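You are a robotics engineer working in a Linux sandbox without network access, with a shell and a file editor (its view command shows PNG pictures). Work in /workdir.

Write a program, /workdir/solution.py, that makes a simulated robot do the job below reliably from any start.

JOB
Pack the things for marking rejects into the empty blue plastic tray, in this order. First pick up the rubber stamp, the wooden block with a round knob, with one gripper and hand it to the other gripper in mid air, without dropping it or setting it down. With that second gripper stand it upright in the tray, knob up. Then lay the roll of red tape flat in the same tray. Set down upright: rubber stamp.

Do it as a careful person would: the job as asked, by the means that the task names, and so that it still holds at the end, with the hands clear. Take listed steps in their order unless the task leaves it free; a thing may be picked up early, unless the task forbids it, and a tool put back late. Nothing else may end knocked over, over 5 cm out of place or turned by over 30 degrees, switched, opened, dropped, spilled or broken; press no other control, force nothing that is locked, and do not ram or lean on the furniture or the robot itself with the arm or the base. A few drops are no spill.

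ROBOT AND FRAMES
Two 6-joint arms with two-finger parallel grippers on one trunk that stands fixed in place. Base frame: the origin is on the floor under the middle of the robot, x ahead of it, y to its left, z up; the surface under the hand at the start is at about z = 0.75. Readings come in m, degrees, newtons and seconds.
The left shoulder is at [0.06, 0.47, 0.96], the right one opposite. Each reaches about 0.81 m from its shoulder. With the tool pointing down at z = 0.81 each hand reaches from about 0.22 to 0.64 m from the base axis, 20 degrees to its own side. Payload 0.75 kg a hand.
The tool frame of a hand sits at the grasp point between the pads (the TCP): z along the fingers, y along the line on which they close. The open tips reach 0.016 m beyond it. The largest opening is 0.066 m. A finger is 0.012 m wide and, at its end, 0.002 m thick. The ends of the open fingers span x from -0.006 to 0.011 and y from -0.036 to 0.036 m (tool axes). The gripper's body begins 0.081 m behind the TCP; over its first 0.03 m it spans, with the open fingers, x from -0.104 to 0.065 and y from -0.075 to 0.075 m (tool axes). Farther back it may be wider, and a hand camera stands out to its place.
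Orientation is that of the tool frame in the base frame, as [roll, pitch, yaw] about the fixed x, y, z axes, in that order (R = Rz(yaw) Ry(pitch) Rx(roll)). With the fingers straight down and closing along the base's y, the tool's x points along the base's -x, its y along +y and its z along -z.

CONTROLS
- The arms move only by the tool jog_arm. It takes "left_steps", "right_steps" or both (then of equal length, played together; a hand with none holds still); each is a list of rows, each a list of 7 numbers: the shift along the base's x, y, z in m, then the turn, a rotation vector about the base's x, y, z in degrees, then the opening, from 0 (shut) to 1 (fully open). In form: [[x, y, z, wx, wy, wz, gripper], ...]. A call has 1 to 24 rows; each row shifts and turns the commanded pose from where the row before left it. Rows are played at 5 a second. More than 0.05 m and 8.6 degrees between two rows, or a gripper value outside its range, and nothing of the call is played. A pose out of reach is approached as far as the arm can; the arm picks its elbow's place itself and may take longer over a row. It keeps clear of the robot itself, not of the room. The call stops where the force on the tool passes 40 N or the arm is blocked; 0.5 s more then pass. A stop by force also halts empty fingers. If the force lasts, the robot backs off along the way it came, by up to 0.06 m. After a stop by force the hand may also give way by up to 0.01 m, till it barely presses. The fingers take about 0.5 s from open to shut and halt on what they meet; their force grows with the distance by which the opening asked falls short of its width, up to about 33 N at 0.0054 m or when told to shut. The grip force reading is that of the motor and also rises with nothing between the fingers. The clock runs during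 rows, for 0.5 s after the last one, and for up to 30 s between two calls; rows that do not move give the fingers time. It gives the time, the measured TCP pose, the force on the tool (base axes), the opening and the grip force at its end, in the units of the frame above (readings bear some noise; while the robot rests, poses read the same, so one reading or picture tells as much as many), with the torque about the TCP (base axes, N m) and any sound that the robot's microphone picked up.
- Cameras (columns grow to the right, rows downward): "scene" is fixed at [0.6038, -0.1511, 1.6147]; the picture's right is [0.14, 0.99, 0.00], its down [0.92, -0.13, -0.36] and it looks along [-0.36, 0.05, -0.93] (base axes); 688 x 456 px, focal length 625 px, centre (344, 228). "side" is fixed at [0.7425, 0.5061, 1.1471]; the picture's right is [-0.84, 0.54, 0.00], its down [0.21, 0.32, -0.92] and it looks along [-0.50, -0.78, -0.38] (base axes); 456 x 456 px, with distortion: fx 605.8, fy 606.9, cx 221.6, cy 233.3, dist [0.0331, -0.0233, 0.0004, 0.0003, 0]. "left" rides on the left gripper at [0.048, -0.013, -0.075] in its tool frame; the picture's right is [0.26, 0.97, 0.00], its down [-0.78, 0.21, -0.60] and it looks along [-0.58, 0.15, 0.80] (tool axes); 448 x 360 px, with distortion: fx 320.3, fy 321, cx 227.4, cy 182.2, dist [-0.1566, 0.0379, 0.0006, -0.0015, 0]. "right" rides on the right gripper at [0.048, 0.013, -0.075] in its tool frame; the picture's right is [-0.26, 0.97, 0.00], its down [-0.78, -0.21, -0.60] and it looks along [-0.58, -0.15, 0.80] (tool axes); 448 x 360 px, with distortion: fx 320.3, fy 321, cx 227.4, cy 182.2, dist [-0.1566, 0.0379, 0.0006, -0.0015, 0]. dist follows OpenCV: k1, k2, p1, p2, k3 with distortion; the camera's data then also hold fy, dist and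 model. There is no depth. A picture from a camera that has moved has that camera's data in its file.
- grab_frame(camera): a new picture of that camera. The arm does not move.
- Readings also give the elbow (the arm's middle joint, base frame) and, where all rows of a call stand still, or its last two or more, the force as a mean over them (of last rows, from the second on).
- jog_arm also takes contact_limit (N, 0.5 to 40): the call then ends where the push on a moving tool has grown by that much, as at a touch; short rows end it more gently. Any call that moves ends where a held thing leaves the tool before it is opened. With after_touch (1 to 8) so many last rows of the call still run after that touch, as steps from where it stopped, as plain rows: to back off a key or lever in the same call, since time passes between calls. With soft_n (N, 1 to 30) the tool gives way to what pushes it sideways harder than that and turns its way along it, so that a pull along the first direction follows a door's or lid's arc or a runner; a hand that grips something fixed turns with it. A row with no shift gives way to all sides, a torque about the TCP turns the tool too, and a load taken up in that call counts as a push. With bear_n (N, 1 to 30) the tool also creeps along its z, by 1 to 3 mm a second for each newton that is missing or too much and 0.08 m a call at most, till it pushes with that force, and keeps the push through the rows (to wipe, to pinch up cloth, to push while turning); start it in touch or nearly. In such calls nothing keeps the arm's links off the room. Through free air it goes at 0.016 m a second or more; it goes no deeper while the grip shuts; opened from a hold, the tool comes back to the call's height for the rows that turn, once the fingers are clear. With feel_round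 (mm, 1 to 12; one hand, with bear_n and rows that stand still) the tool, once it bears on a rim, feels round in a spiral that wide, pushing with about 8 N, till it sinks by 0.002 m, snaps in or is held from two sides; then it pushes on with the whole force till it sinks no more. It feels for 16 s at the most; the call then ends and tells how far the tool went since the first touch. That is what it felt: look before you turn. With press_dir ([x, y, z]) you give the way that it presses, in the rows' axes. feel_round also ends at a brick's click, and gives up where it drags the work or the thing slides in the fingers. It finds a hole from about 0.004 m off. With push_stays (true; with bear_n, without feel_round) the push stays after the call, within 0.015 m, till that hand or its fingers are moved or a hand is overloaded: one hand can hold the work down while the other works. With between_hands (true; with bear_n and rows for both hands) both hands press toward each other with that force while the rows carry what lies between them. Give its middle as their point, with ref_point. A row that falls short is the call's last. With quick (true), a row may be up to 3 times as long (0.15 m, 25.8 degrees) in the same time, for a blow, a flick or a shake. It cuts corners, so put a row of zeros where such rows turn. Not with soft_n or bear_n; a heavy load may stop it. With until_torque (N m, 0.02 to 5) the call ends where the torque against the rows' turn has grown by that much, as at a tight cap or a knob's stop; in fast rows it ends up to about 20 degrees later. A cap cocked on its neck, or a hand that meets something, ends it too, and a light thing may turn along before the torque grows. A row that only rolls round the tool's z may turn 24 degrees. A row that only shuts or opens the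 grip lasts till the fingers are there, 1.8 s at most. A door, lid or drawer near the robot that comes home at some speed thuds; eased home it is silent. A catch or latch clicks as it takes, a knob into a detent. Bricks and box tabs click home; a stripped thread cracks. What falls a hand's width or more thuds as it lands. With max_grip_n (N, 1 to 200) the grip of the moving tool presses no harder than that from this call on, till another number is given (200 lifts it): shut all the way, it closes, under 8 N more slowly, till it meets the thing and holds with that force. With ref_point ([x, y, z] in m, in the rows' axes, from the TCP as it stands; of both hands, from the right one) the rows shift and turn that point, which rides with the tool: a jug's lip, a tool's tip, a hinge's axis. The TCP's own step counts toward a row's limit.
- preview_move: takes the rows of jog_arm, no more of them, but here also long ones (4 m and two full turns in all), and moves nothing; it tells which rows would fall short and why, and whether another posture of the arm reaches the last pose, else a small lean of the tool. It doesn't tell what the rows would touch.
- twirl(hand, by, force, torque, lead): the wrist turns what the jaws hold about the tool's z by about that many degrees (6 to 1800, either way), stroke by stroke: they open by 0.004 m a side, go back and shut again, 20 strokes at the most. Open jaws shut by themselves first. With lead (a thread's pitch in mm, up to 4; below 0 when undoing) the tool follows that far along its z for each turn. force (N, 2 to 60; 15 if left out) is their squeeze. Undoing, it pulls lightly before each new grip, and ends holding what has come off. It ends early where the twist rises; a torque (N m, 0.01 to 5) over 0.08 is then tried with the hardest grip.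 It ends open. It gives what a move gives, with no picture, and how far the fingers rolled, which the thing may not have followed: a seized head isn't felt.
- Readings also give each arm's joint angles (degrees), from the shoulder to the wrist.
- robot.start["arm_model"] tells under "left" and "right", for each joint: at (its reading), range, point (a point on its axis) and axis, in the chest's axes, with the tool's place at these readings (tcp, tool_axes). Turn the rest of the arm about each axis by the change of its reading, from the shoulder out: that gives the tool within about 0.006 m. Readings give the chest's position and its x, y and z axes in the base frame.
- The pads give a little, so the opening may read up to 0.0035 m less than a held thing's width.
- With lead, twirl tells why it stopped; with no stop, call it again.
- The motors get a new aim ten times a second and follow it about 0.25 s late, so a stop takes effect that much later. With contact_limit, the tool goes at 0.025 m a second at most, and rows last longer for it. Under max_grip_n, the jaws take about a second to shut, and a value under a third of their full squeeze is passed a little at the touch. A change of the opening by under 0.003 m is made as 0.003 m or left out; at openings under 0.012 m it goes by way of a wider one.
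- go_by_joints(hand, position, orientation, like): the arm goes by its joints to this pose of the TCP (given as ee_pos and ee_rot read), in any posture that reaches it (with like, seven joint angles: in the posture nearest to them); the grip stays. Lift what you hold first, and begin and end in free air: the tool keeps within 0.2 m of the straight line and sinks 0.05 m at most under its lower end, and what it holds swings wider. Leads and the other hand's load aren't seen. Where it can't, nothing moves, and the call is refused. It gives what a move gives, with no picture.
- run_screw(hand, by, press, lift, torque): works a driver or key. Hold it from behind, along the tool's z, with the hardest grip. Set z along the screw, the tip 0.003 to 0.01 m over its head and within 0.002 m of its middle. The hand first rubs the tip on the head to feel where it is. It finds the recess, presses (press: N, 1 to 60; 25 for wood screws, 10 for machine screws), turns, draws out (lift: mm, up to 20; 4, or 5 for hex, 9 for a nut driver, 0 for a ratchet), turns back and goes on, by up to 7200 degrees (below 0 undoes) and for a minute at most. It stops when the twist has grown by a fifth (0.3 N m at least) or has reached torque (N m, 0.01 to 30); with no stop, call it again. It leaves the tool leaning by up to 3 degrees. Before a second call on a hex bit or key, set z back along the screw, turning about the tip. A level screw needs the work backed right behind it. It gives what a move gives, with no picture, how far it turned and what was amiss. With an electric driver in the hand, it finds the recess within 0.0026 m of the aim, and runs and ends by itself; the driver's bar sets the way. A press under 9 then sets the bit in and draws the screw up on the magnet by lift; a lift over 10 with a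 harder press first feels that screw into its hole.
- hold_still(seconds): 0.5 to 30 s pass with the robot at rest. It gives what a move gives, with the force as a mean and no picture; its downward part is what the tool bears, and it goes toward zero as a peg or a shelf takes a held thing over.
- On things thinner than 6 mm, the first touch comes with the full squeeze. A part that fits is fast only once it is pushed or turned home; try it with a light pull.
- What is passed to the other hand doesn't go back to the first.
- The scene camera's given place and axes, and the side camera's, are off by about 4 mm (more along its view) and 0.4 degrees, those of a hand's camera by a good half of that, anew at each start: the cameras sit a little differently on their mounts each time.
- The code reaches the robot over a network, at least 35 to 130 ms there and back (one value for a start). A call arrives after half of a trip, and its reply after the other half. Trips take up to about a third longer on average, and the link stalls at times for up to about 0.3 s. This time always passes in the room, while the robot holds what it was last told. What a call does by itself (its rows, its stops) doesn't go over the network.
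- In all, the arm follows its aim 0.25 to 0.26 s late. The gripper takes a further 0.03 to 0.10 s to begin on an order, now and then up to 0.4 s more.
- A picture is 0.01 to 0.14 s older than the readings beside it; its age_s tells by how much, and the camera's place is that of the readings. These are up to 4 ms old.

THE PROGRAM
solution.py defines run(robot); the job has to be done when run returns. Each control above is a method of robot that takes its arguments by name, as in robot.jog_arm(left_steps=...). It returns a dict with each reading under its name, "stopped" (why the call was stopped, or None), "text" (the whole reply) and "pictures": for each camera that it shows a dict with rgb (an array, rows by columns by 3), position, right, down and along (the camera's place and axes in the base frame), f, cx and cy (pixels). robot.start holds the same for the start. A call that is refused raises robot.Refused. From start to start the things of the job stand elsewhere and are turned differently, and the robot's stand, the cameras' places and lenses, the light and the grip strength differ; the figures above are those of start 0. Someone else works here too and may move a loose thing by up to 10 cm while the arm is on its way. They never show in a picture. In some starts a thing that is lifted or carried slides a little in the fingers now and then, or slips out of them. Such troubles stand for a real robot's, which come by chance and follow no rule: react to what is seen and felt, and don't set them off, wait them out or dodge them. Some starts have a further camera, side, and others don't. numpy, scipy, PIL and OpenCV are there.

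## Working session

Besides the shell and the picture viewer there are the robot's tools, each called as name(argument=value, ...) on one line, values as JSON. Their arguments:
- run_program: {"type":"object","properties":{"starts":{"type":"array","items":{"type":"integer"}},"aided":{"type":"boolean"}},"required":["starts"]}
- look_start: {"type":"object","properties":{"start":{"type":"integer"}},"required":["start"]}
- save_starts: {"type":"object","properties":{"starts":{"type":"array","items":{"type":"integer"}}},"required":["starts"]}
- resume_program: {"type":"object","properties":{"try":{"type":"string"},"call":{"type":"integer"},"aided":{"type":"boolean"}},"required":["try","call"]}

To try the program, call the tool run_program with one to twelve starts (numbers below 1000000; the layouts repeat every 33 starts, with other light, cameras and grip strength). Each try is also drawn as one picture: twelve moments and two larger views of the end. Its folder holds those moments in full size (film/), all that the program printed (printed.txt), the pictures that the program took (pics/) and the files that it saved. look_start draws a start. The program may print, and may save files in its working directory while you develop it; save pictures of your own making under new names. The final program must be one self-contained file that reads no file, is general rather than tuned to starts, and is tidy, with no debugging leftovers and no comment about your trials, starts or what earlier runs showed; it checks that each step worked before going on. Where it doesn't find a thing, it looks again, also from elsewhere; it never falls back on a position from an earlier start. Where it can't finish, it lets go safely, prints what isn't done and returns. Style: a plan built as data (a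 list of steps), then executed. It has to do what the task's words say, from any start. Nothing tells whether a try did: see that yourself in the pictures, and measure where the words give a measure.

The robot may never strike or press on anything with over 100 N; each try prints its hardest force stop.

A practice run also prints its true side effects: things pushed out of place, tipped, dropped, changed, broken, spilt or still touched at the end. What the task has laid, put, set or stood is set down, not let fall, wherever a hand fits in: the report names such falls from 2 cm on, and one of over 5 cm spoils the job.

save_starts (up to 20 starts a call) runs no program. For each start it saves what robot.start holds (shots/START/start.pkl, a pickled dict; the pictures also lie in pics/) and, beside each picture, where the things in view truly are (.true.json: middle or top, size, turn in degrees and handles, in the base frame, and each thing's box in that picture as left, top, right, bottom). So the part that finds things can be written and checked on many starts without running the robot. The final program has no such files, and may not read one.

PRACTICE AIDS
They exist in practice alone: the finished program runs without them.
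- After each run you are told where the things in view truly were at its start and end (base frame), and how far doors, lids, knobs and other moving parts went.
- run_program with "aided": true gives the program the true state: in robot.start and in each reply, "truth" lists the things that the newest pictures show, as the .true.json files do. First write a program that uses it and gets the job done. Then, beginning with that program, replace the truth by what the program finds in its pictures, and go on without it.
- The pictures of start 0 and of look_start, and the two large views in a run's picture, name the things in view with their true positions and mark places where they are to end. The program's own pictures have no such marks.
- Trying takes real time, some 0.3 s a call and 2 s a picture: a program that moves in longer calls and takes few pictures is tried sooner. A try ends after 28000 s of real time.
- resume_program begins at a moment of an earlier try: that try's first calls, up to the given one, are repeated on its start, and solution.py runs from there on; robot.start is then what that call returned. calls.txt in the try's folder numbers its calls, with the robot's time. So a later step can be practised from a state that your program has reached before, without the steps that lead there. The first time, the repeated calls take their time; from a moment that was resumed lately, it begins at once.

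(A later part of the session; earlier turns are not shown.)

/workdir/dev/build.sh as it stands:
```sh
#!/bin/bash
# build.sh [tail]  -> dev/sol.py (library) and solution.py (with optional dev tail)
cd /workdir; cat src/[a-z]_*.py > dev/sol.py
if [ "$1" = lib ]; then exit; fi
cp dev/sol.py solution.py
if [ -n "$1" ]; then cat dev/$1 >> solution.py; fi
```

```bash
cd /workdir; cat src/d_body.py src/e_grasps.py
```

```text
# ---------------------------------------------------------------- the robot's body and reach

FULL_OPENING = 66 * MM


def skin(parts, spacing):
    """Points spread over the faces of convex parts."""
    points = []
    for part in parts:
        for a, b, c in part[ConvexHull(part).simplices]:
            count = int(max(map(np.linalg.norm, (a - b, b - c, c - a))) / spacing) + 2
            s, t = np.meshgrid(*[np.linspace(0, 1, count)] * 2)
            keep = s + t <= 1.001
            points.append(a + np.outer(s[keep], b - a) + np.outer(t[keep], c - a))
    points = np.vstack(points)
    return points[np.unique(np.round(points / spacing), axis=0, return_index=True)[1]]


class Solid:
    """Convex parts that can tell how far points are from them."""

    def __init__(self, parts, spacing):
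        self.corners = np.vstack(parts)
        self.points = skin(parts, spacing)
        faces = [np.unique(ConvexHull(part).equations.round(5), axis=0) for part in parts]
        self.faces = np.vstack(faces)
        self.firsts = np.cumsum([0] + [len(planes) for planes in faces[:-1]])

    def clearance(self, where, points):
        if not len(points):
            return 1.0
        heights = apply(inverse(where), points) @ self.faces[:, :3].T + self.faces[:, 3]
        return np.maximum.reduceat(heights, self.firsts, axis=1).min()

    def height(self, where):
        return apply(where, self.corners)[:, 2].min() - BENCH_Z


def finger(side, opening):
    """One finger, as sections (z, x from, x to, y from, y to) in mm in the tool frame."""
    sections = [(16, -3, 8, 0, 2), (0, -8, 11, 0, 7), (-40, -25, 20, 2, 22), (-60, -32, 30, 4, 24),
                (-81, -24, 24, 4, 24)]
    return np.array([(x * MM, side * (y * MM + opening / 2), z * MM) for z, x0, x1, y0, y1 in sections
                     for x, y in product((x0, x1), (y0, y1))])


HOUSING_PARTS = [
    box((-28, 28), (-75, 75), (-115, -81)),
    box((-32, 32), (-35, 35), (-225, -115)),
    box((28, 65), (-23, 23), (-95, -72)),
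    box((-104, -28), (-23, 23), (-135, -92)),
]
HOUSING = Solid(HOUSING_PARTS, 12 * MM)


@lru_cache(maxsize=None)
def gripper(opening):
    return Solid(HOUSING_PARTS + [finger(-1, opening), finger(1, opening)], 7 * MM)


@lru_cache(maxsize=None)
def solid(thing):
    """The room that a thing takes up, whichever of its ends points forward."""
    if thing is TRAY:
        walls = [box((-100, 100), (y - 1.5, y + 1.5), (0, 30)) for y in (-68.5, 68.5)]
        return Solid(walls + [box((x - 1.5, x + 1.5), (-70, 70), (0, 30)) for x in (-98.5, 98.5)], 7 * MM)
    turned = [part * (-1, -1, 1) for part in thing.parts]
    return Solid(thing.parts + turned, (12 if thing is BOTTLE else 7) * MM)


def shortfall(value, least, ample):
    """Cost of a margin: nothing when it is ample, 1 at the least that will do, steep below that."""
    lack = max(0.0, (ample - value) / (ample - least))
    return lack ** 2 + (10 * lack if lack > 1 else 0)


class ArmModel:
    """Where an arm's elbow and wrist are for a tool pose, and how near its limits it is then."""

    def __init__(self, model, chest):
        points = np.asarray(model["point"], float) + chest
        self.shoulder, elbow, wrist = points[[1, 3, 5]]
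        self.upper = np.linalg.norm(elbow - self.shoulder)
        self.fore = np.linalg.norm(wrist - elbow)
        self.hand = np.linalg.norm(np.asarray(model["tcp"]) + chest - wrist)
        self.most_pitch = angle_between(elbow - self.shoulder, UP) + model["range"][1][1] - model["at"][1]

    def joints(self, tool):
        wrist = backed(tool, self.hand)[:3, 3]
        span = wrist - self.shoulder
        length = np.linalg.norm(span)
        hinge = np.cross(UP, span) / np.linalg.norm(span[:2])
        cosine = (self.upper ** 2 + length ** 2 - self.fore ** 2) / (2 * self.upper * length)
        cosine = min(cosine, 1.0)
        raised = cosine * span + np.sqrt(1 - cosine ** 2) * np.cross(span, hinge)
        return self.shoulder + self.upper * raised / length, wrist, hinge

    def pitch(self, tool):
        """The upper arm's angle from the vertical."""
        elbow, _, hinge = self.joints(tool)
        return np.degrees(np.arctan2(np.cross(hinge, UP) @ (elbow - self.shoulder), elbow[2] - self.shoulder[2]))

    def strain(self, tool):
        """Cost of a pose for being near full stretch, a straight wrist or a joint's end."""
        elbow, wrist, hinge = self.joints(tool)
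        bend_axis = np.cross(wrist - elbow, tool[:3, 2])
        bend = angle_between(wrist - elbow, tool[:3, 2])
        slack = self.upper + self.fore - np.linalg.norm(wrist - self.shoulder)
        return (shortfall(slack, 15 * MM, 50 * MM)
                + shortfall(self.most_pitch - angle_between(elbow - self.shoulder, UP), 3, 10)
                + shortfall(bend, 10, 25) + shortfall(126 - bend, 5, 15)
                + shortfall(175 - angle_between(hinge, bend_axis), 30, 60)
                + shortfall(175 - angle_between(bend_axis, tool[:3, 1]), 15, 40))

    def clearance(self, tool, opening, points):
        """Distance of the gripper and the forearm from the points."""
        if not len(points):
            return 1.0
        elbow, wrist, _ = self.joints(tool)
        share = np.clip((points - elbow) @ (wrist - elbow) / self.fore ** 2, 0, 1)
        forearm = np.linalg.norm(points - elbow - np.outer(share, wrist - elbow), axis=1).min() - 40 * MM
        return min(forearm, gripper(opening).clearance(tool, points))


# ---------------------------------------------------------------- choosing grasps and places

TRAY_FLOOR = 2 * MM
TRAY_INSIDE = MM * np.array([97.0, 67.0])
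TAPE_RADIUS = 31 * MM
TAPE_WALL = 23.5 * MM
BLOCK_OPENING = 56 * MM
RELEASE = {STAMP: 44 * MM, TAPE: 34 * MM}
HOLDING = {STAMP: (22 * MM, 34 * MM), TAPE: (10 * MM, 21 * MM)}
TILTS = {STAMP: range(-24, 25, 8), TAPE: range(-32, 17, 8)}
NO_POINTS = np.zeros((0, 3))
HALF_TURN = pose(axes=turn(UP * 180))
TOO_COSTLY = 60


def knob_grasp(heading, lean):
    """The tool on the knob, in the stamp's frame."""
    return backed(pointing(KNOB, heading, lean), 1 * MM)


def block_grasp(lean=40):
    """The tool astride the block's forward end, leaning away from the knob."""
    return pointing(MM * np.array([28, 0, 19]), 180, lean)


def wall_grasp(heading, lean, side):
    """The tool on the roll's wall, with one finger in the hole and the other outside."""
    tool = pointing((0, 0, 0), 0, lean)
    fingertip = apply(tool, MM * np.array([2.5, 0, 16]))
    aim = np.array([0.1 * MM * lean, side * TAPE_WALL, 7 * MM])
    return pose(axes=turn(UP * heading)) @ shifted(tool, aim - fingertip)


def cheapest(options):
    """The (cost, choice) pair of least cost."""
    return min(options, key=lambda option: option[0], default=(np.inf, None))


def best_few(options, count):
    return sorted(options, key=lambda option: option[0])[:count]


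def hands_apart(giver, taker):
    """Clearance between the two grippers while the taker closes in and the giver lets go."""
    stages = [(31 * MM, backed(taker, 15 * MM), BLOCK_OPENING), (31 * MM, taker, BLOCK_OPENING),
              (31 * MM, taker, 30 * MM), (RELEASE[STAMP], taker, 30 * MM)]
    return min(gripper(opening).clearance(tool, apply(giver, gripper(giver_opening).points))
               for giver_opening, tool, opening in stages)


def choose_block_end(giver):
    """The giver's pose on the stamp, seen from the block's end that leaves the taker most room."""
    return cheapest((shortfall(hands_apart(turned, block_grasp()), 3 * MM, 14 * MM), turned)
                    for turned in (giver, HALF_TURN @ giver))


@lru_cache(maxsize=None)
def handover_cost(heading, lean):
    return choose_block_end(knob_grasp(heading, lean))[0]


def hand_cost(arm, tool, opening, tall, low):
    """Cost of a tool pose: the arm's strain and its nearness to tall things and to low ones."""
    return (arm.strain(tool) + shortfall(arm.clearance(tool, opening, tall), 10 * MM, 40 * MM)
            + shortfall(gripper(opening).clearance(tool, low), 3 * MM, 15 * MM)
            + shortfall(HOUSING.height(tool), CLUTTER_HEIGHT, CLUTTER_HEIGHT + 20 * MM))


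def choose_knob_grasp(arm, stamp, tall, low):
    options = []
    for heading, lean in product(range(0, 360, 10), (45, 50, 55, 60)):
        tool = stamp @ knob_grasp(heading, lean)
        if arm.strain(tool) < TOO_COSTLY:
            off_length = abs((heading + 90) % 180 - 90)
            cost = (hand_cost(arm, tool, FULL_OPENING, tall, low) + handover_cost(off_length, lean)
                    + 0.5 * hand_cost(arm, backed(tool, 70 * MM), FULL_OPENING, tall, low)
                    + 0.3 * (off_length / 90) ** 2 + 0.006 * abs(lean - 55))
            options.append((cost, knob_grasp(heading, lean)))
    return cheapest(options)


def choose_meeting(giver, taker, grasp, bench, tall):
    """The pose over the bench at which the stamp, in this grasp of the giver, is offered."""
    def tools(stamp):
        return (giver, stamp @ grasp), (taker, stamp @ block_grasp())

    def strain(stamp):
        return (sum(arm.strain(tool) for arm, tool in tools(stamp))
                + 0.5 * (angle_between(stamp[:3, 2], UP) / 24) ** 2
                + shortfall(inland(bench.outline, stamp[:3, 3]), 20 * MM, 100 * MM))

    def crowding(stamp):
        return sum(0.5 * arm.strain(backed(tool, 60 * MM))
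                   + shortfall(HOUSING.height(tool), 60 * MM, 90 * MM)
                   + sum(shortfall(arm.clearance(backed(tool, back), BLOCK_OPENING, tall), 30 * MM, 70 * MM)
                         for back in (0, 60 * MM))
                   for arm, tool in tools(stamp))

    stamps = [pose((x, y, BENCH_Z + 75 * MM), turn((0, tilt, 0)) @ turn(UP * yaw))
              for x, y, yaw, tilt in product(np.arange(0.36, 0.5, 0.04), np.arange(-0.16, 0, 0.04),
                                             range(40, 141, 10), (0, -12, -24))]
    return cheapest((cost + crowding(stamp), stamp)
                    for cost, stamp in best_few(((strain(stamp), stamp) for stamp in stamps), 150))


def wall_margins(tray, points):
    return (TRAY_INSIDE - np.abs(apply(inverse(tray), points)[:, :2])).min(1)


def level_distances(spots, points):
    """For each spot, how far the nearest of the points is, seen from above."""
    if not len(points):
        return np.ones(len(spots))
    return np.linalg.norm(spots[:, None, :2] - points[None, :, :2], axis=2).min(1)


def footprint(thing, where):
    points = solid(thing).points
    return apply(where, points[points[:, 2] < 4 * MM])


def place_options(arm, thing, grasp, tray, taken, tall):
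    """For each free spot in the tray, the best pose for the thing there, with its cost."""
    walls = apply(tray, solid(TRAY).points)
    toward = heading_of(tray[:3, 3] - arm.shoulder) - heading_of(grasp[:3, 1]) + 90
    stances = []
    for tilt in TILTS[thing]:
        stance = pose(axes=turn(tilt * grasp[:3, 1]))
        lowest = min(0, apply(stance, thing.parts[0])[:, 2].min())
        stances.append((3 * (tilt / min(TILTS[thing])) ** 2, shifted(stance, -lowest * UP)))

    def crowding(tool):
        return (shortfall(gripper(RELEASE[thing]).clearance(tool, walls), 2 * MM, 15 * MM)
                + shortfall(arm.clearance(tool, RELEASE[thing], tall), 8 * MM, 35 * MM))

    options = []
    for x, y in product(range(-60, 61, 12), range(-30, 31, 12)):
        ways = []
        for swing in range(-45, 46, 15):
            level = pose(apply(tray, (x * MM, y * MM, TRAY_FLOOR)), turn(UP * (toward + swing)))
            foot = footprint(thing, level)
            margin = min(wall_margins(tray, foot).min(), level_distances(foot, taken).min())
            if margin > 4 * MM:
                cost = shortfall(margin, 6 * MM, 26 * MM) + 0.1 * (swing / 45) ** 2
                ways += [(cost + tilted + arm.strain(level @ stance @ grasp), level @ stance)
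                         for tilted, stance in stances]
        if ways:
            options.append(cheapest((cost + crowding(where @ grasp), where)
                                    for cost, where in best_few(ways, 5)))
    return options


def leave_room_for_tape(arm, options, tray, taken, tall):
    """The stamp's options, each with the added cost of then laying the tape beside it."""
    layings = best_few(((cost, tape, tape @ grasp)
                        for grasp in (wall_grasp(0, 25, side) for side in (-1, 1))
                        for cost, tape in place_options(arm, TAPE, grasp, tray, taken, tall)), 80)

    def laying_cost(stamp):
        points = apply(stamp, solid(STAMP).points)
        gaps = level_distances(np.array([tape[:3, 3] for _, tape, _ in layings]), points) - TAPE_RADIUS
        return min((cost + shortfall(free, 6 * MM, 24 * MM)
                    + shortfall(gripper(RELEASE[TAPE]).clearance(tool, points), 8 * MM, 35 * MM)
                    for (cost, _, tool), free in zip(layings, gaps) if free > 4 * MM), default=20)

    return [(cost + laying_cost(stamp), stamp) for cost, stamp in options] if layings else options


def choose_wall_grasp(arm, tape, tray, taken, tall, low):
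    """The most upright grasp on the roll that also reaches its place in the tray."""
    opening, outward = RELEASE[TAPE], heading_of(tape[:3, 3] - arm.shoulder)
    options = []
    for lean, side in product((10, 17, 24, 31), (-1, 1)):
        placing, _ = cheapest(place_options(arm, TAPE, wall_grasp(0, lean, side), tray, taken, tall))
        for swing in range(-120, 121, 15):
            grasp = wall_grasp(outward + swing - heading_of(tape[:3, 0]), lean, side)
            if arm.strain(tape @ grasp) < TOO_COSTLY:
                cost = (hand_cost(arm, tape @ grasp, opening, tall, low)
                        + 0.5 * hand_cost(arm, backed(tape @ grasp, 80 * MM), opening, tall, low))
                options.append((cost + placing + (lean / 28) ** 4 + 0.2 * (swing / 90) ** 2, grasp))
    return cheapest(options)


def choose_free_spot(arm, thing, grasp, bench, taken, tall):
    """A pose for the thing on a bare part of the bench."""
    spots = [spot for spot, room in zip(bench.spots, level_distances(bench.spots, taken))
             if min(room, inland(bench.outline, spot)) > 45 * MM]
    ways = [flat(*spot[:2], heading_of(spot - arm.shoulder) - heading_of(grasp[:3, 1]) + 90 + swing)
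            for spot in spots[::3] for swing in (-30, 0, 30)]
    return cheapest((hand_cost(arm, where @ grasp, RELEASE[thing], tall, taken), where)
                    for _, where in best_few(((arm.strain(where @ grasp), where) for where in ways), 60))
```

```bash
cd /workdir; cat src/f_hand.py
```

```text
# ---------------------------------------------------------------- moving a hand

class Setback(Exception):
    """A step did not work."""


def expect(condition, complaint):
    if not condition:
        raise Setback(complaint)


class Hand:
    """One arm with its gripper, and the thing in it with its pose in the tool frame."""

    def __init__(self, robot, side, readings):
        self.robot, self.side, self.readings = robot, side, readings
        self.arm = ArmModel(readings["arm_model"][side], np.asarray(readings["chest position"]))
        self.asked_opening = FULL_OPENING
        self.sinking = True
        self.load = None
        self.held = pose()

    @property
    def tool(self):
        angles = self.readings[self.side + "_ee_rot"]
        return pose(self.readings[self.side + "_ee_pos"],
                    Rotation.from_euler("xyz", angles, degrees=True).as_matrix())

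    @property
    def opening(self):
        return self.readings[self.side + "_opening"]

    @property
    def grasp(self):
        return inverse(self.held)

    def feel_load(self):
        """Forget the load if the fingers have closed past it."""
        if self.load and self.opening < 0.6 * HOLDING[self.load][0]:
            self.load = None

    def play(self, steps):
        """Play steps of shift and turn."""
        grip = min(1.0, self.asked_opening / FULL_OPENING)
        rows = [[float(value) for value in (*step, grip)] for step in steps]
        load, pitch = self.load, self.arm.pitch(self.tool)
        for first in range(0, len(rows), 24):
            self.readings.update(self.robot.jog_arm(**{self.side + "_steps": rows[first:first + 24]}))
            self.feel_load()
            expect(self.load is load, f"the {self.side} hand has lost its load")
            expect(not self.readings["stopped"], f"the {self.side} arm was stopped: {self.readings['stopped']}")
        if abs(self.arm.pitch(self.tool) - pitch) > 0.2:
            self.sinking = self.arm.pitch(self.tool) > pitch

    def jog(self, goal, speed):
        """One straight, eased move from the pose that is read to the goal."""
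        way = np.append(goal[:3, 3] - self.tool[:3, 3], turn_between(self.tool, goal))
        count = int(max(np.linalg.norm(way[:3]) / (0.2 * speed), np.linalg.norm(way[3:]) / 6)) + 1
        shares = np.array([0.35, 0.7] + [1] * (count - 2) + [0.7, 0.35] if count > 2 else [1] * count)
        self.play(np.outer(shares / shares.sum(), way))

    def take_up_slack(self):
        """Raise the command at the shoulder till the arm, which friction holds back, follows."""
        height, shoulder = self.tool[2, 3], self.arm.shoulder
        for share in (1.2, 0.5, 0.5, 0.5, 0.5, 0.5, 0.5):
            hinge = self.arm.joints(self.tool)[2]
            self.jog(pose(shoulder, turn(-share * hinge)) @ shifted(self.tool, -shoulder), 0.1)
            if self.tool[2, 3] > height + 1.5 * MM:
                break
        self.sinking = False

    def move(self, goal, speed, tolerance=12 * MM):
        """Go to the goal, and make up for the soft joints till the readings are within tolerance."""
        if self.sinking and self.arm.pitch(goal) < self.arm.pitch(self.tool) - 0.5:
            self.take_up_slack()
        misses = []
        for _ in range(6):
            self.jog(goal, speed)
            misses.append(gap(self.tool, goal))
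            if misses[-1] < tolerance and twist(self.tool, goal) < 3:
                return
            if len(misses) > 2 and misses[-3] - misses[-1] < 1 * MM:
                break
        expect(gap(self.tool, goal) < tolerance + 6 * MM and twist(self.tool, goal) < 5,
               f"the {self.side} arm fell short of its goal")

    def lower(self, lowest):
        """Sink in short steps, at most to this height; whether something bears the hand up."""
        heights = [self.tool[2, 3]]
        while heights[-1] > lowest:
            self.play([(0, 0, -1.5 * MM, 0, 0, 0)] * 2)
            heights.append(self.tool[2, 3])
            under_way = heights[0] - heights[-1] > 5 * MM
            patience = 3 if under_way else 10
            if len(heights) > patience and heights[-1 - patience] - heights[-1] < 2.5 * MM:
                self.play([(0, 0, 2.5 * MM, 0, 0, 0)] * 2)
                return True
        return False

    def grip(self, opening):
        if opening > 0:
            self.load = None
        if opening != self.asked_opening:
            self.asked_opening = opening
            self.play(np.zeros((3, 6)))

    def wait(self, seconds):
        self.readings.update(self.robot.hold_still(seconds=seconds))
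        self.feel_load()
```

```bash
cd /workdir; cat src/g_job.py
```

```text
# ---------------------------------------------------------------- the job

PARKED = {"left": pointing((0.30, 0.27, 1.05), -40, 15), "right": pointing((0.28, -0.33, 1.07), 30, 10)}
HUB = {"left": np.array([0.36, 0.10, 1.0]), "right": np.array([0.33, -0.17, 1.0])}
LOOKOUTS = {"left": [pointing((0.36, 0.08, 1.02), heading, 5) for heading in (-10, -55)],
            "right": [pointing((0.35, -0.20, 1.03), heading, 5) for heading in (45, 0, -35)]}
FREE, LADEN, NEAR = 0.13, 0.09, 0.05
FIRST_DOUBT = (20 * MM,) * 3 + (4,) * 3
LATER_DOUBT = (4 * MM,) * 3 + (1.5,) * 3
CLEAR_VIEW = {STAMP: (0.6, 0.5), TAPE: (0.6, 0.45), TRAY: (0.55, 0.45), BOTTLE: (0.3, 0.35)}
CLOSE_VIEW = {STAMP: (0.3, 0.35), TAPE: (0.5, 0.35)}
HOVER = 75 * MM
MOST_SETBACKS = 5


class Job:
    """What is known of the bench and of the work done, and the actions that the plan is made of."""

    def __init__(self, robot):
        self.robot = robot
        readings = dict(robot.start)
        self.left, self.right = (Hand(robot, side, readings) for side in ("left", "right"))
        self.places = {}
        self.bench = None
        self.marks = NO_POINTS
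        self.handed_over = False
        self.packed = set()
        self.inspected = False

    # ---- looking

    def view(self, camera):
        return View(self.robot.grab_frame(camera=camera)["pictures"][camera])

    def points(self, *things):
        return np.vstack([NO_POINTS] + [apply(self.places[thing], solid(thing).points)
                                        for thing in things if thing in self.places])

    def views_of_bench(self):
        """Ever more pictures of the bench: from the fixed cameras, then from the empty hands."""
        yield self.view("scene")
        self.park(self.left, self.right)
        yield self.view("scene")
        if "side" in self.robot.start["pictures"]:
            yield self.view("side")
        for hand in (self.right, self.left):
            for lookout in [] if hand.load else LOOKOUTS[hand.side]:
                self.travel(hand, lookout)
                yield self.view(hand.side)
            self.park(hand)

    def find(self, *things):
        """Find the things on the bench, looking again and from elsewhere for those not seen."""
        missing = list(things)
        for view in self.views_of_bench():
            for thing in list(missing):
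                found = search_bench(view, thing)
                if found.beats(*CLEAR_VIEW[thing]):
                    self.places[thing] = found.pose
                    missing.remove(thing)
            if not missing:
                return
        for thing in missing:
            expect(thing is BOTTLE, f"the {thing.name} is nowhere to be seen")

    def watch(self, thing):
        """Make sure that a thing, as far as the arms leave it in sight, has not been moved."""
        found = search_bench(self.view("scene"), thing)
        if found.beats(*CLEAR_VIEW[thing]) and found.shown > 0.5:
            expect(displacement(thing, self.places[thing], found.pose) < 12 * MM,
                   f"the {thing.name} has been moved")

    def check_load(self, hand):
        """See how the load sits in the hand; how far it has slid or swivelled."""
        thing = hand.load
        guesses = [pose(axes=turn((0, swivel, 0))) @ hand.held for swivel in (0, -12, 12, -25, 25, -40, 40)]
        found = sight(self.view(hand.side), thing, [hand.tool @ guess for guess in guesses],
                      10 * MM, (4 * MM,) * 3 + (5,) * 3)
        expect(found.beats(*CLOSE_VIEW[thing]), f"the {thing.name} is not seen in the {hand.side} hand")
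        held, hand.held = hand.held, inverse(hand.tool) @ found.pose
        return displacement(thing, held, hand.held)

    def measure_drift(self, hand):
        """How far the scene camera sees the load from where the arm's readings put it."""
        hover = hand.tool
        for lean in range(0, 50, 12):
            shown = shifted(hover @ pose(axes=turn((0, -lean, 0))), lean * 0.4 * MM * UP)
            if lean:
                expect(hand.arm.clearance(shown, RELEASE[hand.load], self.points(BOTTLE, STAMP)) > 15 * MM,
                       "there is no room to show the load to the scene camera")
                hand.move(shown, LADEN)
            read = hand.tool @ hand.held
            found = sight(self.view("scene"), hand.load, [read], 40 * MM, (0.03, 0.03, 0.003, 2, 2, 2), True)
            if found.beats(0.5, 0.5) and found.shown > 0.25:
                return apply(found.pose, hand.load.middle) - apply(read, hand.load.middle)
        raise Setback(f"the scene camera does not see the {hand.load.name} in the {hand.side} hand")

    # ---- moving

    def travel(self, hand, goal):
        """Go to the goal by the route that keeps farthest from things and from the arm's limits."""
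        start, obstacles = hand.tool, self.points(*self.places)

        def hazard(tool):
            room = hand.arm.clearance(tool, FULL_OPENING, obstacles)
            if hand.load:
                room = min(room, solid(hand.load).clearance(tool @ hand.held, obstacles))
            return shortfall(room, 10 * MM, 50 * MM) + 0.3 * hand.arm.strain(tool)

        def leg(a, b):
            length = gap(a, b) + 2 * MM * twist(a, b)
            shares = np.linspace(0, 1, int(length / 0.04) + 3)
            return length * (0.2 + np.mean([hazard(between(a, b, share)) for share in shares]))

        halfway = between(start, goal, 0.5)
        middles = (halfway[:3, 3], halfway[:3, 3] + 0.06 * UP, HUB[hand.side])
        stages = [[shifted(start, 0.06 * UP), backed(start, 0.06)],
                  [pose(middle, turn(righting * np.cross(halfway[:3, 2], -UP)) @ halfway[:3, :3])
                   for middle in middles for righting in (0, 20, 40)]
                  + [pointing(middle, heading_of(middle - hand.arm.shoulder), lean)
                     for middle in middles for lean in (25, 45)],
                  [shifted(goal, 0.06 * UP), backed(goal, 0.06)], [goal]]
        routes = [(0.0, [start])]
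        for stage in stages:
            routes += [cheapest((cost + leg(route[-1], via) + 0.005, route + [via]) for cost, route in routes)
                       for via in stage]
        for waypoint in routes[-1][1][1:]:
            hand.move(waypoint, LADEN if hand.load else FREE, 15 * MM)

    def park(self, *hands):
        for hand in hands:
            if gap(hand.tool, PARKED[hand.side]) > 30 * MM:
                self.travel(hand, PARKED[hand.side])

    def close_in(self, hand, thing, where, grasp, stages):
        """Step toward a grasp on a thing, sighting it anew before each stage; its last pose."""
        reach, doubt = 50 * MM, FIRST_DOUBT
        for distance in stages:
            found = sight(self.view(hand.side), thing, [where], reach, doubt)
            expect(found.beats(*CLOSE_VIEW[thing]) and gap(found.pose, where) < 1.2 * reach,
                   f"the {thing.name} is not where it was")
            where, reach, doubt = found.pose, 10 * MM, LATER_DOUBT
            goal = backed(where @ grasp, distance)
            if gap(hand.tool, goal) > 2.5 * MM:
                hand.move(goal, NEAR, 2.5 * MM)
        return where

    def take(self, hand, thing, where):
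        """Shut the fingers on the thing at this pose."""
        held = inverse(hand.tool) @ where
        hand.grip(0)
        least, most = HOLDING[thing]
        expect(least < hand.opening < most, f"the {hand.side} hand missed the {thing.name}")
        hand.load, hand.held = thing, held

    def release(self, hand, away):
        """Open the fingers just clear of the load and draw the hand away in this direction."""
        hand.grip(RELEASE[hand.load])
        for distance in (20 * MM, 50 * MM):
            hand.move(shifted(hand.tool, distance * away), NEAR, 6 * MM)

    def set_down(self, hand, where):
        """Lower the load to this pose, till what lies under it bears it, and let go."""
        thing, tool = hand.load, where @ hand.grasp
        hand.move(shifted(tool, 42 * MM * UP), NEAR, 3 * MM)
        hand.move(shifted(tool, 22 * MM * UP), NEAR, 7 * MM)
        touched = hand.lower(tool[2, 3] - 30 * MM)
        print("touch", touched, (hand.tool - tool)[:3, 3].round(4) * 1000)
        expect(touched and hand.tool[2, 3] < tool[2, 3] + 15 * MM, f"the {thing.name} did not come down right")
        self.places[thing] = where
        self.release(hand, UP)

    def withdraw(self):
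        """Draw both hands away from whatever they were at."""
        for hand in (self.left, self.right):
            hand.wait(0.5)
        for hand in (self.left, self.right):
            if hand.load and hand.tool[2, 3] < BENCH_Z + HOVER:
                hand.move(shifted(hand.tool, HOVER * UP), NEAR)
            elif not hand.load and gap(hand.tool, PARKED[hand.side]) > 30 * MM:
                hand.grip(max(hand.asked_opening, hand.opening + 12 * MM))
                hand.move(backed(hand.tool, 60 * MM), NEAR)
                self.park(hand)

    # ---- the actions

    def survey(self):
        self.park(self.left, self.right)
        self.find(STAMP, TAPE, TRAY, BOTTLE)
        view = self.view("scene")
        self.marks = floor_marks(view, self.places[TRAY])
        self.bench = Bench(view, self.places)

    def pick(self, hand, thing):
        self.packed.discard(thing)
        self.places.pop(thing, None)
        self.find(STAMP, TAPE, TRAY)
        where, low = self.places[thing], np.vstack([self.bench.clutter, self.points(TRAY)])
        if thing is STAMP:
            cost, grasp = choose_knob_grasp(hand.arm, where, self.points(BOTTLE), np.vstack([low, self.points(TAPE)]))
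        else:
            cost, grasp = choose_wall_grasp(hand.arm, where, self.places[TRAY],
                                            np.vstack([self.marks, self.points(STAMP)]),
                                            self.points(BOTTLE, STAMP), low)
        print("cost", round(cost, 1))
        expect(cost < TOO_COSTLY, f"the {thing.name} is out of the {hand.side} hand's reach")
        hand.grip(FULL_OPENING)
        self.travel(hand, backed(where @ grasp, 90 * MM))
        self.watch(thing)
        where = self.close_in(hand, thing, where, grasp, [50 * MM])
        hand.grip(FULL_OPENING if thing is STAMP else RELEASE[TAPE])
        where = self.close_in(hand, thing, where, grasp, [25 * MM, 0, 0])
        self.take(hand, thing, where)
        del self.places[thing]
        hand.move(shifted(hand.tool, 65 * MM * UP), NEAR)
        self.check_load(hand)

    def take_over(self):
        """Offer the stamp in mid air with the right hand and shut the left hand on its block."""
        giver, taker = self.right, self.left
        self.check_load(giver)
        _, grasp = choose_block_end(giver.grasp)
        giver.held = inverse(grasp)
        cost, meeting = choose_meeting(giver.arm, taker.arm, grasp, self.bench, self.points(BOTTLE))
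        print("cost", round(cost, 1))
        self.travel(giver, meeting @ grasp)
        expect(self.check_load(giver) < 12 * MM, "the stamp has shifted in the right hand")
        stamp = giver.tool @ giver.held
        taker.grip(BLOCK_OPENING)
        self.travel(taker, backed(stamp @ block_grasp(), 90 * MM))
        stamp = self.close_in(taker, STAMP, stamp, block_grasp(), [55 * MM, 25 * MM, 0, 0])
        self.take(taker, STAMP, stamp)
        self.handed_over = True
        self.release(giver, -giver.tool[:3, 2])
        self.park(giver)

    def pack(self, hand, thing):
        """Set the hand's load down in the tray."""
        self.find(TRAY, *self.packed)
        self.check_load(hand)
        tray = self.places[TRAY]
        taken, tall = np.vstack([self.marks, self.points(STAMP, TAPE)]), self.points(BOTTLE, STAMP)
        options = place_options(hand.arm, thing, hand.grasp, tray, taken, tall)
        if TAPE not in self.packed | {thing}:
            options = leave_room_for_tape(self.right.arm, options, tray, taken, tall)
        cost, where = cheapest(options)
        print("cost", round(cost, 1))
        expect(cost < TOO_COSTLY, f"the {hand.side} hand reaches no free place in the tray")
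        self.travel(hand, shifted(where @ hand.grasp, HOVER * UP))
        expect(self.check_load(hand) < 10 * MM, f"the {thing.name} has shifted in the {hand.side} hand")
        drift = self.measure_drift(hand) * (1, 1, 0)
        hand.move(shifted(where @ hand.grasp, HOVER * UP - drift), LADEN, 6 * MM)
        self.watch(TRAY)
        expect(self.check_load(hand) < 10 * MM, f"the {thing.name} has shifted in the {hand.side} hand")
        self.set_down(hand, shifted(where, -drift))
        self.park(hand)
        self.find(thing, TRAY)
        print("spot", ((inverse(tray) @ where)[:2, 3] * 1000).round(), "miss", ((self.places[thing] - where)[:2, 3] * 1000).round(), "drift", (drift * 1000).round())
        expect(self.in_tray(thing), f"the {thing.name} has not come to rest in the tray")
        self.packed.add(thing)

    def in_tray(self, thing):
        """Whether the thing was last seen standing on its foot within the tray's walls."""
        where = self.places[thing]
        return where[2, 2] > 0.95 and wall_margins(self.places[TRAY], footprint(thing, where)).min() > -4 * MM

    def inspect(self):
        self.park(self.left, self.right)
        self.find(STAMP, TAPE, TRAY)
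        self.packed = {thing for thing in self.packed if self.in_tray(thing)}
        expect(self.packed == {STAMP, TAPE}, "not everything is in the tray")
        self.inspected = True

    def let_go(self):
        """Put whatever is still held on a bare part of the bench, and clear the hands."""
        for hand in (self.left, self.right):
            if hand.load:
                taken = np.vstack([self.bench.clutter, self.points(*self.places)])
                _, where = choose_free_spot(hand.arm, hand.load, hand.grasp, self.bench, taken, self.points(BOTTLE))
                expect(where is not None, "there is no free place on the bench")
                self.travel(hand, shifted(where @ hand.grasp, HOVER * UP))
                self.set_down(hand, where)
            self.park(hand)


# ---------------------------------------------------------------- the plan

@dataclass(eq=False)
class Step:
    """An action, and a test of whether what it is for holds at present."""
    title: str
    action: object
    arguments: tuple
    done: object
    setbacks: int = 0


def make_plan(job):
    left, right = job.left, job.right
    return [
        Step("find the things on the bench", job.survey, (), lambda: job.bench),
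        Step("pick up the stamp with the right hand", job.pick, (right, STAMP),
             lambda: right.load is STAMP or job.handed_over),
        Step("hand the stamp to the left hand", job.take_over, (), lambda: job.handed_over),
        Step("have the stamp in the left hand", job.pick, (left, STAMP),
             lambda: left.load is STAMP or STAMP in job.packed),
        Step("stand the stamp in the tray", job.pack, (left, STAMP), lambda: STAMP in job.packed),
        Step("pick up the tape", job.pick, (right, TAPE), lambda: right.load is TAPE or TAPE in job.packed),
        Step("lay the tape in the tray", job.pack, (right, TAPE), lambda: TAPE in job.packed),
        Step("check the tray with the hands clear", job.inspect, (), lambda: job.inspected),
    ]


def attempt(robot, action, *arguments):
    """Whether the action ran through."""
    try:
        action(*arguments)
    except (Setback, robot.Refused) as setback:
        print(f"  setback: {setback}")
        return False
    return True


def run(robot):
    job = Job(robot)
    plan = make_plan(job)
    while left_to_do := [step for step in plan if not step.done()]:
        step = left_to_do[0]
        if step.setbacks == MOST_SETBACKS:
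            attempt(robot, job.let_go)
            print("Not done: " + "; ".join(step.title for step in left_to_do))
            return
        print(step.title)
        if not attempt(robot, step.action, *step.arguments):
            step.setbacks += 1
            attempt(robot, job.withdraw)
    print("Done: the stamp stands in the tray and the tape lies beside it.")
```

```bash
cd /workdir/dev; ls; cat tail.py; cat t_scene.py; cat util.py; cat t_fake.py
```

```text
a.png
build.sh
col.py
m0.png
m18.png
m27.png
m9.png
mont.py
mont2.py
p1.txt
p2.txt
probe_lib.py
prof.py
rect.py
rect2.py
show.py
sol.py
t_apart.py
t_bench.py
t_col.py
t_dbg.py
t_fake.py
t_hand.py
t_lag.py
t_mask.py
t_plan.py
t_re.py
t_resight.py
t_scene.py
t_shape.py
t_tray.py
t_zoom.py
tab.py
tail.py
tips.py
util.py


# ---- dev instrumentation
import pickle as _pk, traceback as _tb, sys as _sys, time as _tm, builtins as _bi
_LOG=[]; _SIGHTS=[]; _OUT=open('trace.txt','w')
def _t(*a): _bi.print(*a,file=_OUT,flush=True)
def print(*a):
    _t('>>',*a); _bi.print('#%d'%len(_LOG),*a)
class _Proxy:
    def __init__(s,r): s._r=r; s.start=r.start; s.Refused=r.Refused; s.n=0
    def __getattr__(s,name):
        f=getattr(s._r,name)
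        def g(**k):
            r=f(**k); s.n+=1; _LOG.append((name,k,{a:b for a,b in r.items()}))
            if name=='jog_arm':
                h='left' if 'left_steps' in k else 'right'; rows=np.array(k[h+'_steps'])
                extra=[l for l in r['text'].split('\n') if l.split(':')[0].strip() not in _KEYS and 'mean force' not in l and 'joints allow' not in l and l.strip()]
                _t('   #%d %s n%d d%s w%s g%.2f -> %s F%s op%.1f %s'%(s.n,h[0],len(rows),np.round(rows[:,:3].sum(0)*1e3).astype(int),np.round(rows[:,3:6].sum(0)).astype(int),rows[-1,6],np.round(np.array(r[h+'_ee_pos'])*1e3,1),np.round(r[h+'_ft_force']).astype(int),r[h+'_opening']*1e3,r['stopped'] or ''), *extra)
                if extra: _bi.print('#%d'%s.n,*[e[:150] for e in extra])
            return r
        return g
_KEYS={'clock','chest position','chest axes'}|{h+'_'+k for h in ('left','right') for k in ('ee_pos','ee_rot','ft_force','torque','opening','grip_force','joint angles','elbow','mean force')}
_sight=sight
def sight(view,thing,guesses,*a,**k):
    f=_sight(view,thing,guesses,*a,**k)
    g=min(guesses,key=lambda q:gap(q,f.pose)+1e-3*twist(q,f.pose),default=pose()) if len(guesses)>7 or not guesses else guesses[0]
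    tr=[t for t in _LOG[-1][2].get('truth',[]) if t['name'].split()[-1]==thing.name.split()[-1]] if _LOG else []
    _t('  SEE %d %s %s @%s d%s w%s c%.2f e%.2f s%.2f'%(len(_SIGHTS),_LOG[view.call][1].get('camera'),thing.name,np.round(f.pose[:3,3]*1e3).astype(int),np.round((f.pose[:3,3]-g[:3,3])*1e3,1),np.round(turn_between(g,f.pose),1),f.colour,f.edges,f.shown),*[(t['centre'],t.get('yaw'),t.get('tilt'),t.get('foot_top_z')) for t in tr])
    _SIGHTS.append(dict(call=getattr(view,'call',None),thing=thing.name,pose=f.pose,guesses=guesses,args=a,kw=k,q=(f.colour,f.edges,f.shown)))
    return f
_View=View
class View(_View):
    def __init__(s,p):
        super().__init__(p); s.call=len(_LOG)-1
_run=run
def run(robot):
    t0=_tm.time()
    try: _run(_Proxy(robot))
    except Exception: _tb.print_exc(file=_sys.stdout)
    finally:
        _pk.dump((_LOG,_SIGHTS,dict(robot.start)),open('log.pkl','wb')); _bi.print('real %.0f s cpu %.0f s'%(_tm.time()-t0,_tm.process_time()))
from util import *
import sol,time,sys
cam=sys.argv[1]; R={}
for s in eval(sys.argv[2]):
    v=sol.View(shot(s)['pictures'][cam]); T=truth(s)
    for th in (sol.STAMP,sol.TAPE,sol.TRAY,sol.BOTTLE):
        f=sol.search_bench(v,th); t=T[NAMES[th.name]]
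        e=np.linalg.norm(f.pose[:2,3]-t['centre'][:2])*1e3; y=sol.heading_of(f.pose[:3,0])-t['yaw']+(90 if th is sol.TRAY else 0)
        y=(y+90)%180-90 if th is not sol.TAPE else 0
        ok=f.beats(*sol.CLEAR_VIEW[th])
        if ok and e<35 and f.pose[2,2]>.95: R.setdefault(th.name,[]).append((e,abs(y),f.colour,f.edges))
        else: print(s,th.name[-6:],'FALSE' if ok else 'miss','e%.0f c%.2f e%.2f s%.2f up%.1f'%(e,f.colour,f.edges,f.shown,f.pose[2,2]),end='; ')
print(); np.set_printoptions(precision=2,suppress=True,linewidth=200)
for k,a in R.items():
    a=np.array(a); print(k,len(a),'err',np.percentile(a[:,0],[50,100]),'yaw',np.percentile(a[:,1],[50,100]),'c',np.percentile(a[:,2],[0,5,50]),'e',np.percentile(a[:,3],[0,5,50]))
import pickle,cv2,numpy as np,json,glob
def grid(ims,n,path,size=None):
    if size: ims=[cv2.resize(i,size,interpolation=cv2.INTER_CUBIC) for i in ims]
    h=max(i.shape[0] for i in ims); w=max(i.shape[1] for i in ims)
    ims=[cv2.copyMakeBorder(i,0,h-i.shape[0],0,w-i.shape[1],0) for i in ims]
    while len(ims)%n: ims.append(np.zeros_like(ims[0]))
    cv2.imwrite(path,np.vstack([np.hstack(ims[i:i+n]) for i in range(0,len(ims),n)]))
def bgr(p): return np.ascontiguousarray(p['rgb'][:,:,::-1])
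def shot(s): return pickle.load(open(f'/workdir/shots/{s}/start.pkl','rb'))
def truth(s):
    T={}
    for f in glob.glob(f'/workdir/shots/{s}/pics/*.true.json'):
        for t in json.load(open(f))['things']: T[t['name']]=t
    return T
def axes(p): return np.array([p['right'],p['down'],p['along']])
def proj(p,X):
    c=(np.atleast_2d(X)-p['position'])@axes(p).T
    x,y=c[:,0]/c[:,2],c[:,1]/c[:,2]
    k=p.get('dist',np.zeros(5)); r2=x*x+y*y; g=1+k[0]*r2+k[1]*r2**2+k[4]*r2**3
    return np.column_stack([p['f']*(x*g+2*k[2]*x*y+k[3]*(r2+2*x*x))+p['cx'],p.get('fy',p['f'])*(y*g+k[2]*(r2+2*y*y)+2*k[3]*x*y)+p['cy']])
def rays(p,uv):
    K=np.array([[p['f'],0,p['cx']],[0,p.get('fy',p['f']),p['cy']],[0,0,1]])
    n=cv2.undistortPoints(np.asarray(uv,float).reshape(-1,1,2),K,np.asarray(p.get('dist',np.zeros(5)),float)).reshape(-1,2)
    return np.column_stack([n,np.ones(len(n))])@np.linalg.inv(axes(p)).T
def overlay(view,items,scale=1):
    import sol
    im=np.ascontiguousarray((np.clip(view.rgb*view.inside[...,None],0,1)**0.8*255).astype(np.uint8)[:,:,::-1])
    if scale!=1: im=cv2.resize(im,None,fx=scale,fy=scale,interpolation=cv2.INTER_CUBIC)
    for th,P,*c in items:
        px=view.project(sol.contour(view,th,P)[0])
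        for u in (px+0.5)*scale-0.5:
            x,y=np.round(u).astype(int)
            if 0<=x<im.shape[1] and 0<=y<im.shape[0]: im[y,x]=c[0] if c else (255,255,0)
    return im
NAMES={'stamp':'rubber stamp','tape':'insulating tape','tray':'finished goods tray','spray bottle':'flux cleaner spray'}

def rd(r,h):
    import sol
    return sol.pose(r[h+'_ee_pos'],sol.Rotation.from_euler('xyz',r[h+'_ee_rot'],degrees=True).as_matrix())
def load(run):
    d=glob.glob(f'/workdir/runs/{run}')[0]
    return pickle.load(open(d+'/log.pkl','rb'))
def readings(L,call):
    for n,k,r in L[call::-1]:
        if 'left_ee_pos' in r: return r
# kinematic dry run on true layouts: t_fake.py 'range(..)' [seed]
from util import *
import sol, sys, time, builtins
from sol import *
def P(T,n,dy=0): t=T[n]; return flat(*t['centre'][:2],t['yaw']+dy)
class Fake:
    class Refused(Exception): pass
    def __init__(s,n,rng=None,events=None):
        s.start=shot(n); T=truth(n); s.T=T
        s.things={STAMP:P(T,'rubber stamp'),TAPE:P(T,'insulating tape'),TRAY:P(T,'finished goods tray',90),BOTTLE:shifted(P(T,'flux cleaner spray',180),(-.006,-.006,0))}
        s.tool={h:rd(s.start,h) for h in ('left','right')}; s.op={h:.066 for h in s.tool}; s.hold={h:None for h in s.tool}
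        s.arm={h:ArmModel(s.start['arm_model'][h],np.array(s.start['chest position'])) for h in s.tool}
        s.worst={}; s.step=''; s.rows=0; s.events=events
    def reply(s):
        r={'stopped':None}
        for h in s.tool:
            r[h+'_ee_pos']=s.tool[h][:3,3].copy(); r[h+'_ee_rot']=Rotation.from_matrix(s.tool[h][:3,:3]).as_euler('xyz',degrees=True); r[h+'_opening']=s.op[h]
        return r
    def note(s,k,v,sign=1):
        if k not in s.worst or sign*v>sign*s.worst[k][0]: s.worst[k]=(v,s.step)
    def hold_still(s,seconds): return s.reply()
    def grab_frame(s,camera): return {'pictures':{camera:camera}}
    def jog_arm(s,**k):
        (key,rows),=k.items(); h=key[:-6]; o='left' if h=='right' else 'right'
        for r in np.array(rows):
            s.rows+=1
            assert np.linalg.norm(r[:3])<=.05 and np.linalg.norm(r[3:6])<=8.6,r
            t=pose(s.tool[h][:3,3]+r[:3],turn(r[3:6])@s.tool[h][:3,:3])
            if r[6]>0: s.op[h]=r[6]*.066; 
            if r[6]>0 and s.hold[h]:
                th=s.hold[h][0]; s.hold[h]=None
                if not s.hold[o]:
                    w=s.things[th]; m=apply(w,(0,0,0)); s.things[th]=flat(m[0],m[1],heading_of(w[:3,0]))
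            if r[6]==0 and not s.hold[h]:
                s.op[h]=0
                for th,w in ((STAMP,.028),(TAPE,.014)):
                    if solid(th).clearance(s.things[th],t[None,:3,3])<.006: s.hold[h]=(th,inverse(t)@s.things[th]); s.op[h]=w
            if s.hold[h]:
                th,held=s.hold[h]; low=apply(t@held,th.points)[:,2].min()
                if low<.7495 and r[2]<0: t=shifted(t,(.7495-low)*UP)
                s.things[th]=t@held
            s.tool[h]=t
            s.note('strain',s.arm[h].strain(t))
            for th in s.things:
                if s.hold[h] and s.hold[h][0] is th: continue
                pts=apply(s.things[th],solid(th).points)
                c=s.arm[h].clearance(t,round(s.op[h],3),pts)
                if s.hold[h]: c=min(c,solid(s.hold[h][0]).clearance(s.things[s.hold[h][0]],pts))
                if th in (BOTTLE,TRAY) or (np.linalg.norm(r[:3])>.012): s.note(th.name[-6:],c*1e3,-1)
            s.note('hands',1e3*s.arm[h].clearance(t,round(s.op[h],3),apply(s.tool[o],gripper(round(s.op[o],3)).points)),-1)
            if s.events: s.events(s,h)
        return s.reply()
def dry(n,prepare=None,events=None,verbose=False):
    f=Fake(n,events=events)
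    if prepare: prepare(f)
    bench=_Bench(_View(f.start['pictures']['scene']),{}); 
    bench.clutter=np.vstack([apply(flat(*f.T[k]['centre'][:2],f.T[k].get('yaw',-135)),skin([box((-a,a),(-b,b),(0,33))],.012)) for k,a,b in (('scouring sponge',45,30),('ink pad',40,40)) if k in f.T]); bench.clutter=bench.clutter[bench.clutter[:,2]>.782]
    sol.View=lambda p:p; sol.Bench=lambda v,p:bench; sol.floor_marks=lambda v,t:NO_POINTS
    sol.sight=lambda v,th,g,*a,**k:Sighting(min((f.things[th]@flat(0,0,y,0) for y in (range(0,360,2) if th is TAPE else (0,180))),key=lambda w:twist(w,g[0])),1,1,1); sol.search_bench=lambda v,th:Sighting(f.things[th].copy(),1,1,1)
    out=[]
    def pr(*a):
        t=' '.join(map(str,a))
        if verbose: builtins.print(t)
        if t.startswith('cost'): out.append(t[5:])
        elif t.startswith(('  set','Not')): out.append(t[:70])
        elif not t.startswith(('touch','spot')): f.step=''.join(w[0] for w in t.split()[:4])
    sol.print=pr
    t0=time.time(); sol.run(f)
    builtins.print('%2d'%n,' '.join(out),'|',' '.join('%s %.0f(%s)'%(k,*v) for k,v in f.worst.items()),'rows',f.rows,'%.0fs'%(time.time()-t0),flush=True)
    return f
_View,_Bench=sol.View,sol.Bench
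if __name__=='__main__':
    for n in eval(sys.argv[1]): dry(n)
```

```bash
cd /workdir/dev; sed -i 's/f=sol.search_bench(v,th); t=T\[NAMES\[th.name\]\]/f=sol.search_bench(v,th); t=T.get(NAMES[th.name])\n        if t is None: print(s,"no",th.name,"c%.2f e%.2f"%(f.colour,f.edges),end="; "); continue/' t_scene.py; ./build.sh tail.py; (OMP_NUM_THREADS=1 timeout 1500 python t_scene.py scene 'range(100)' > scene100.txt 2>&1 &) ; sleep 1; echo started
```

```text
started
```

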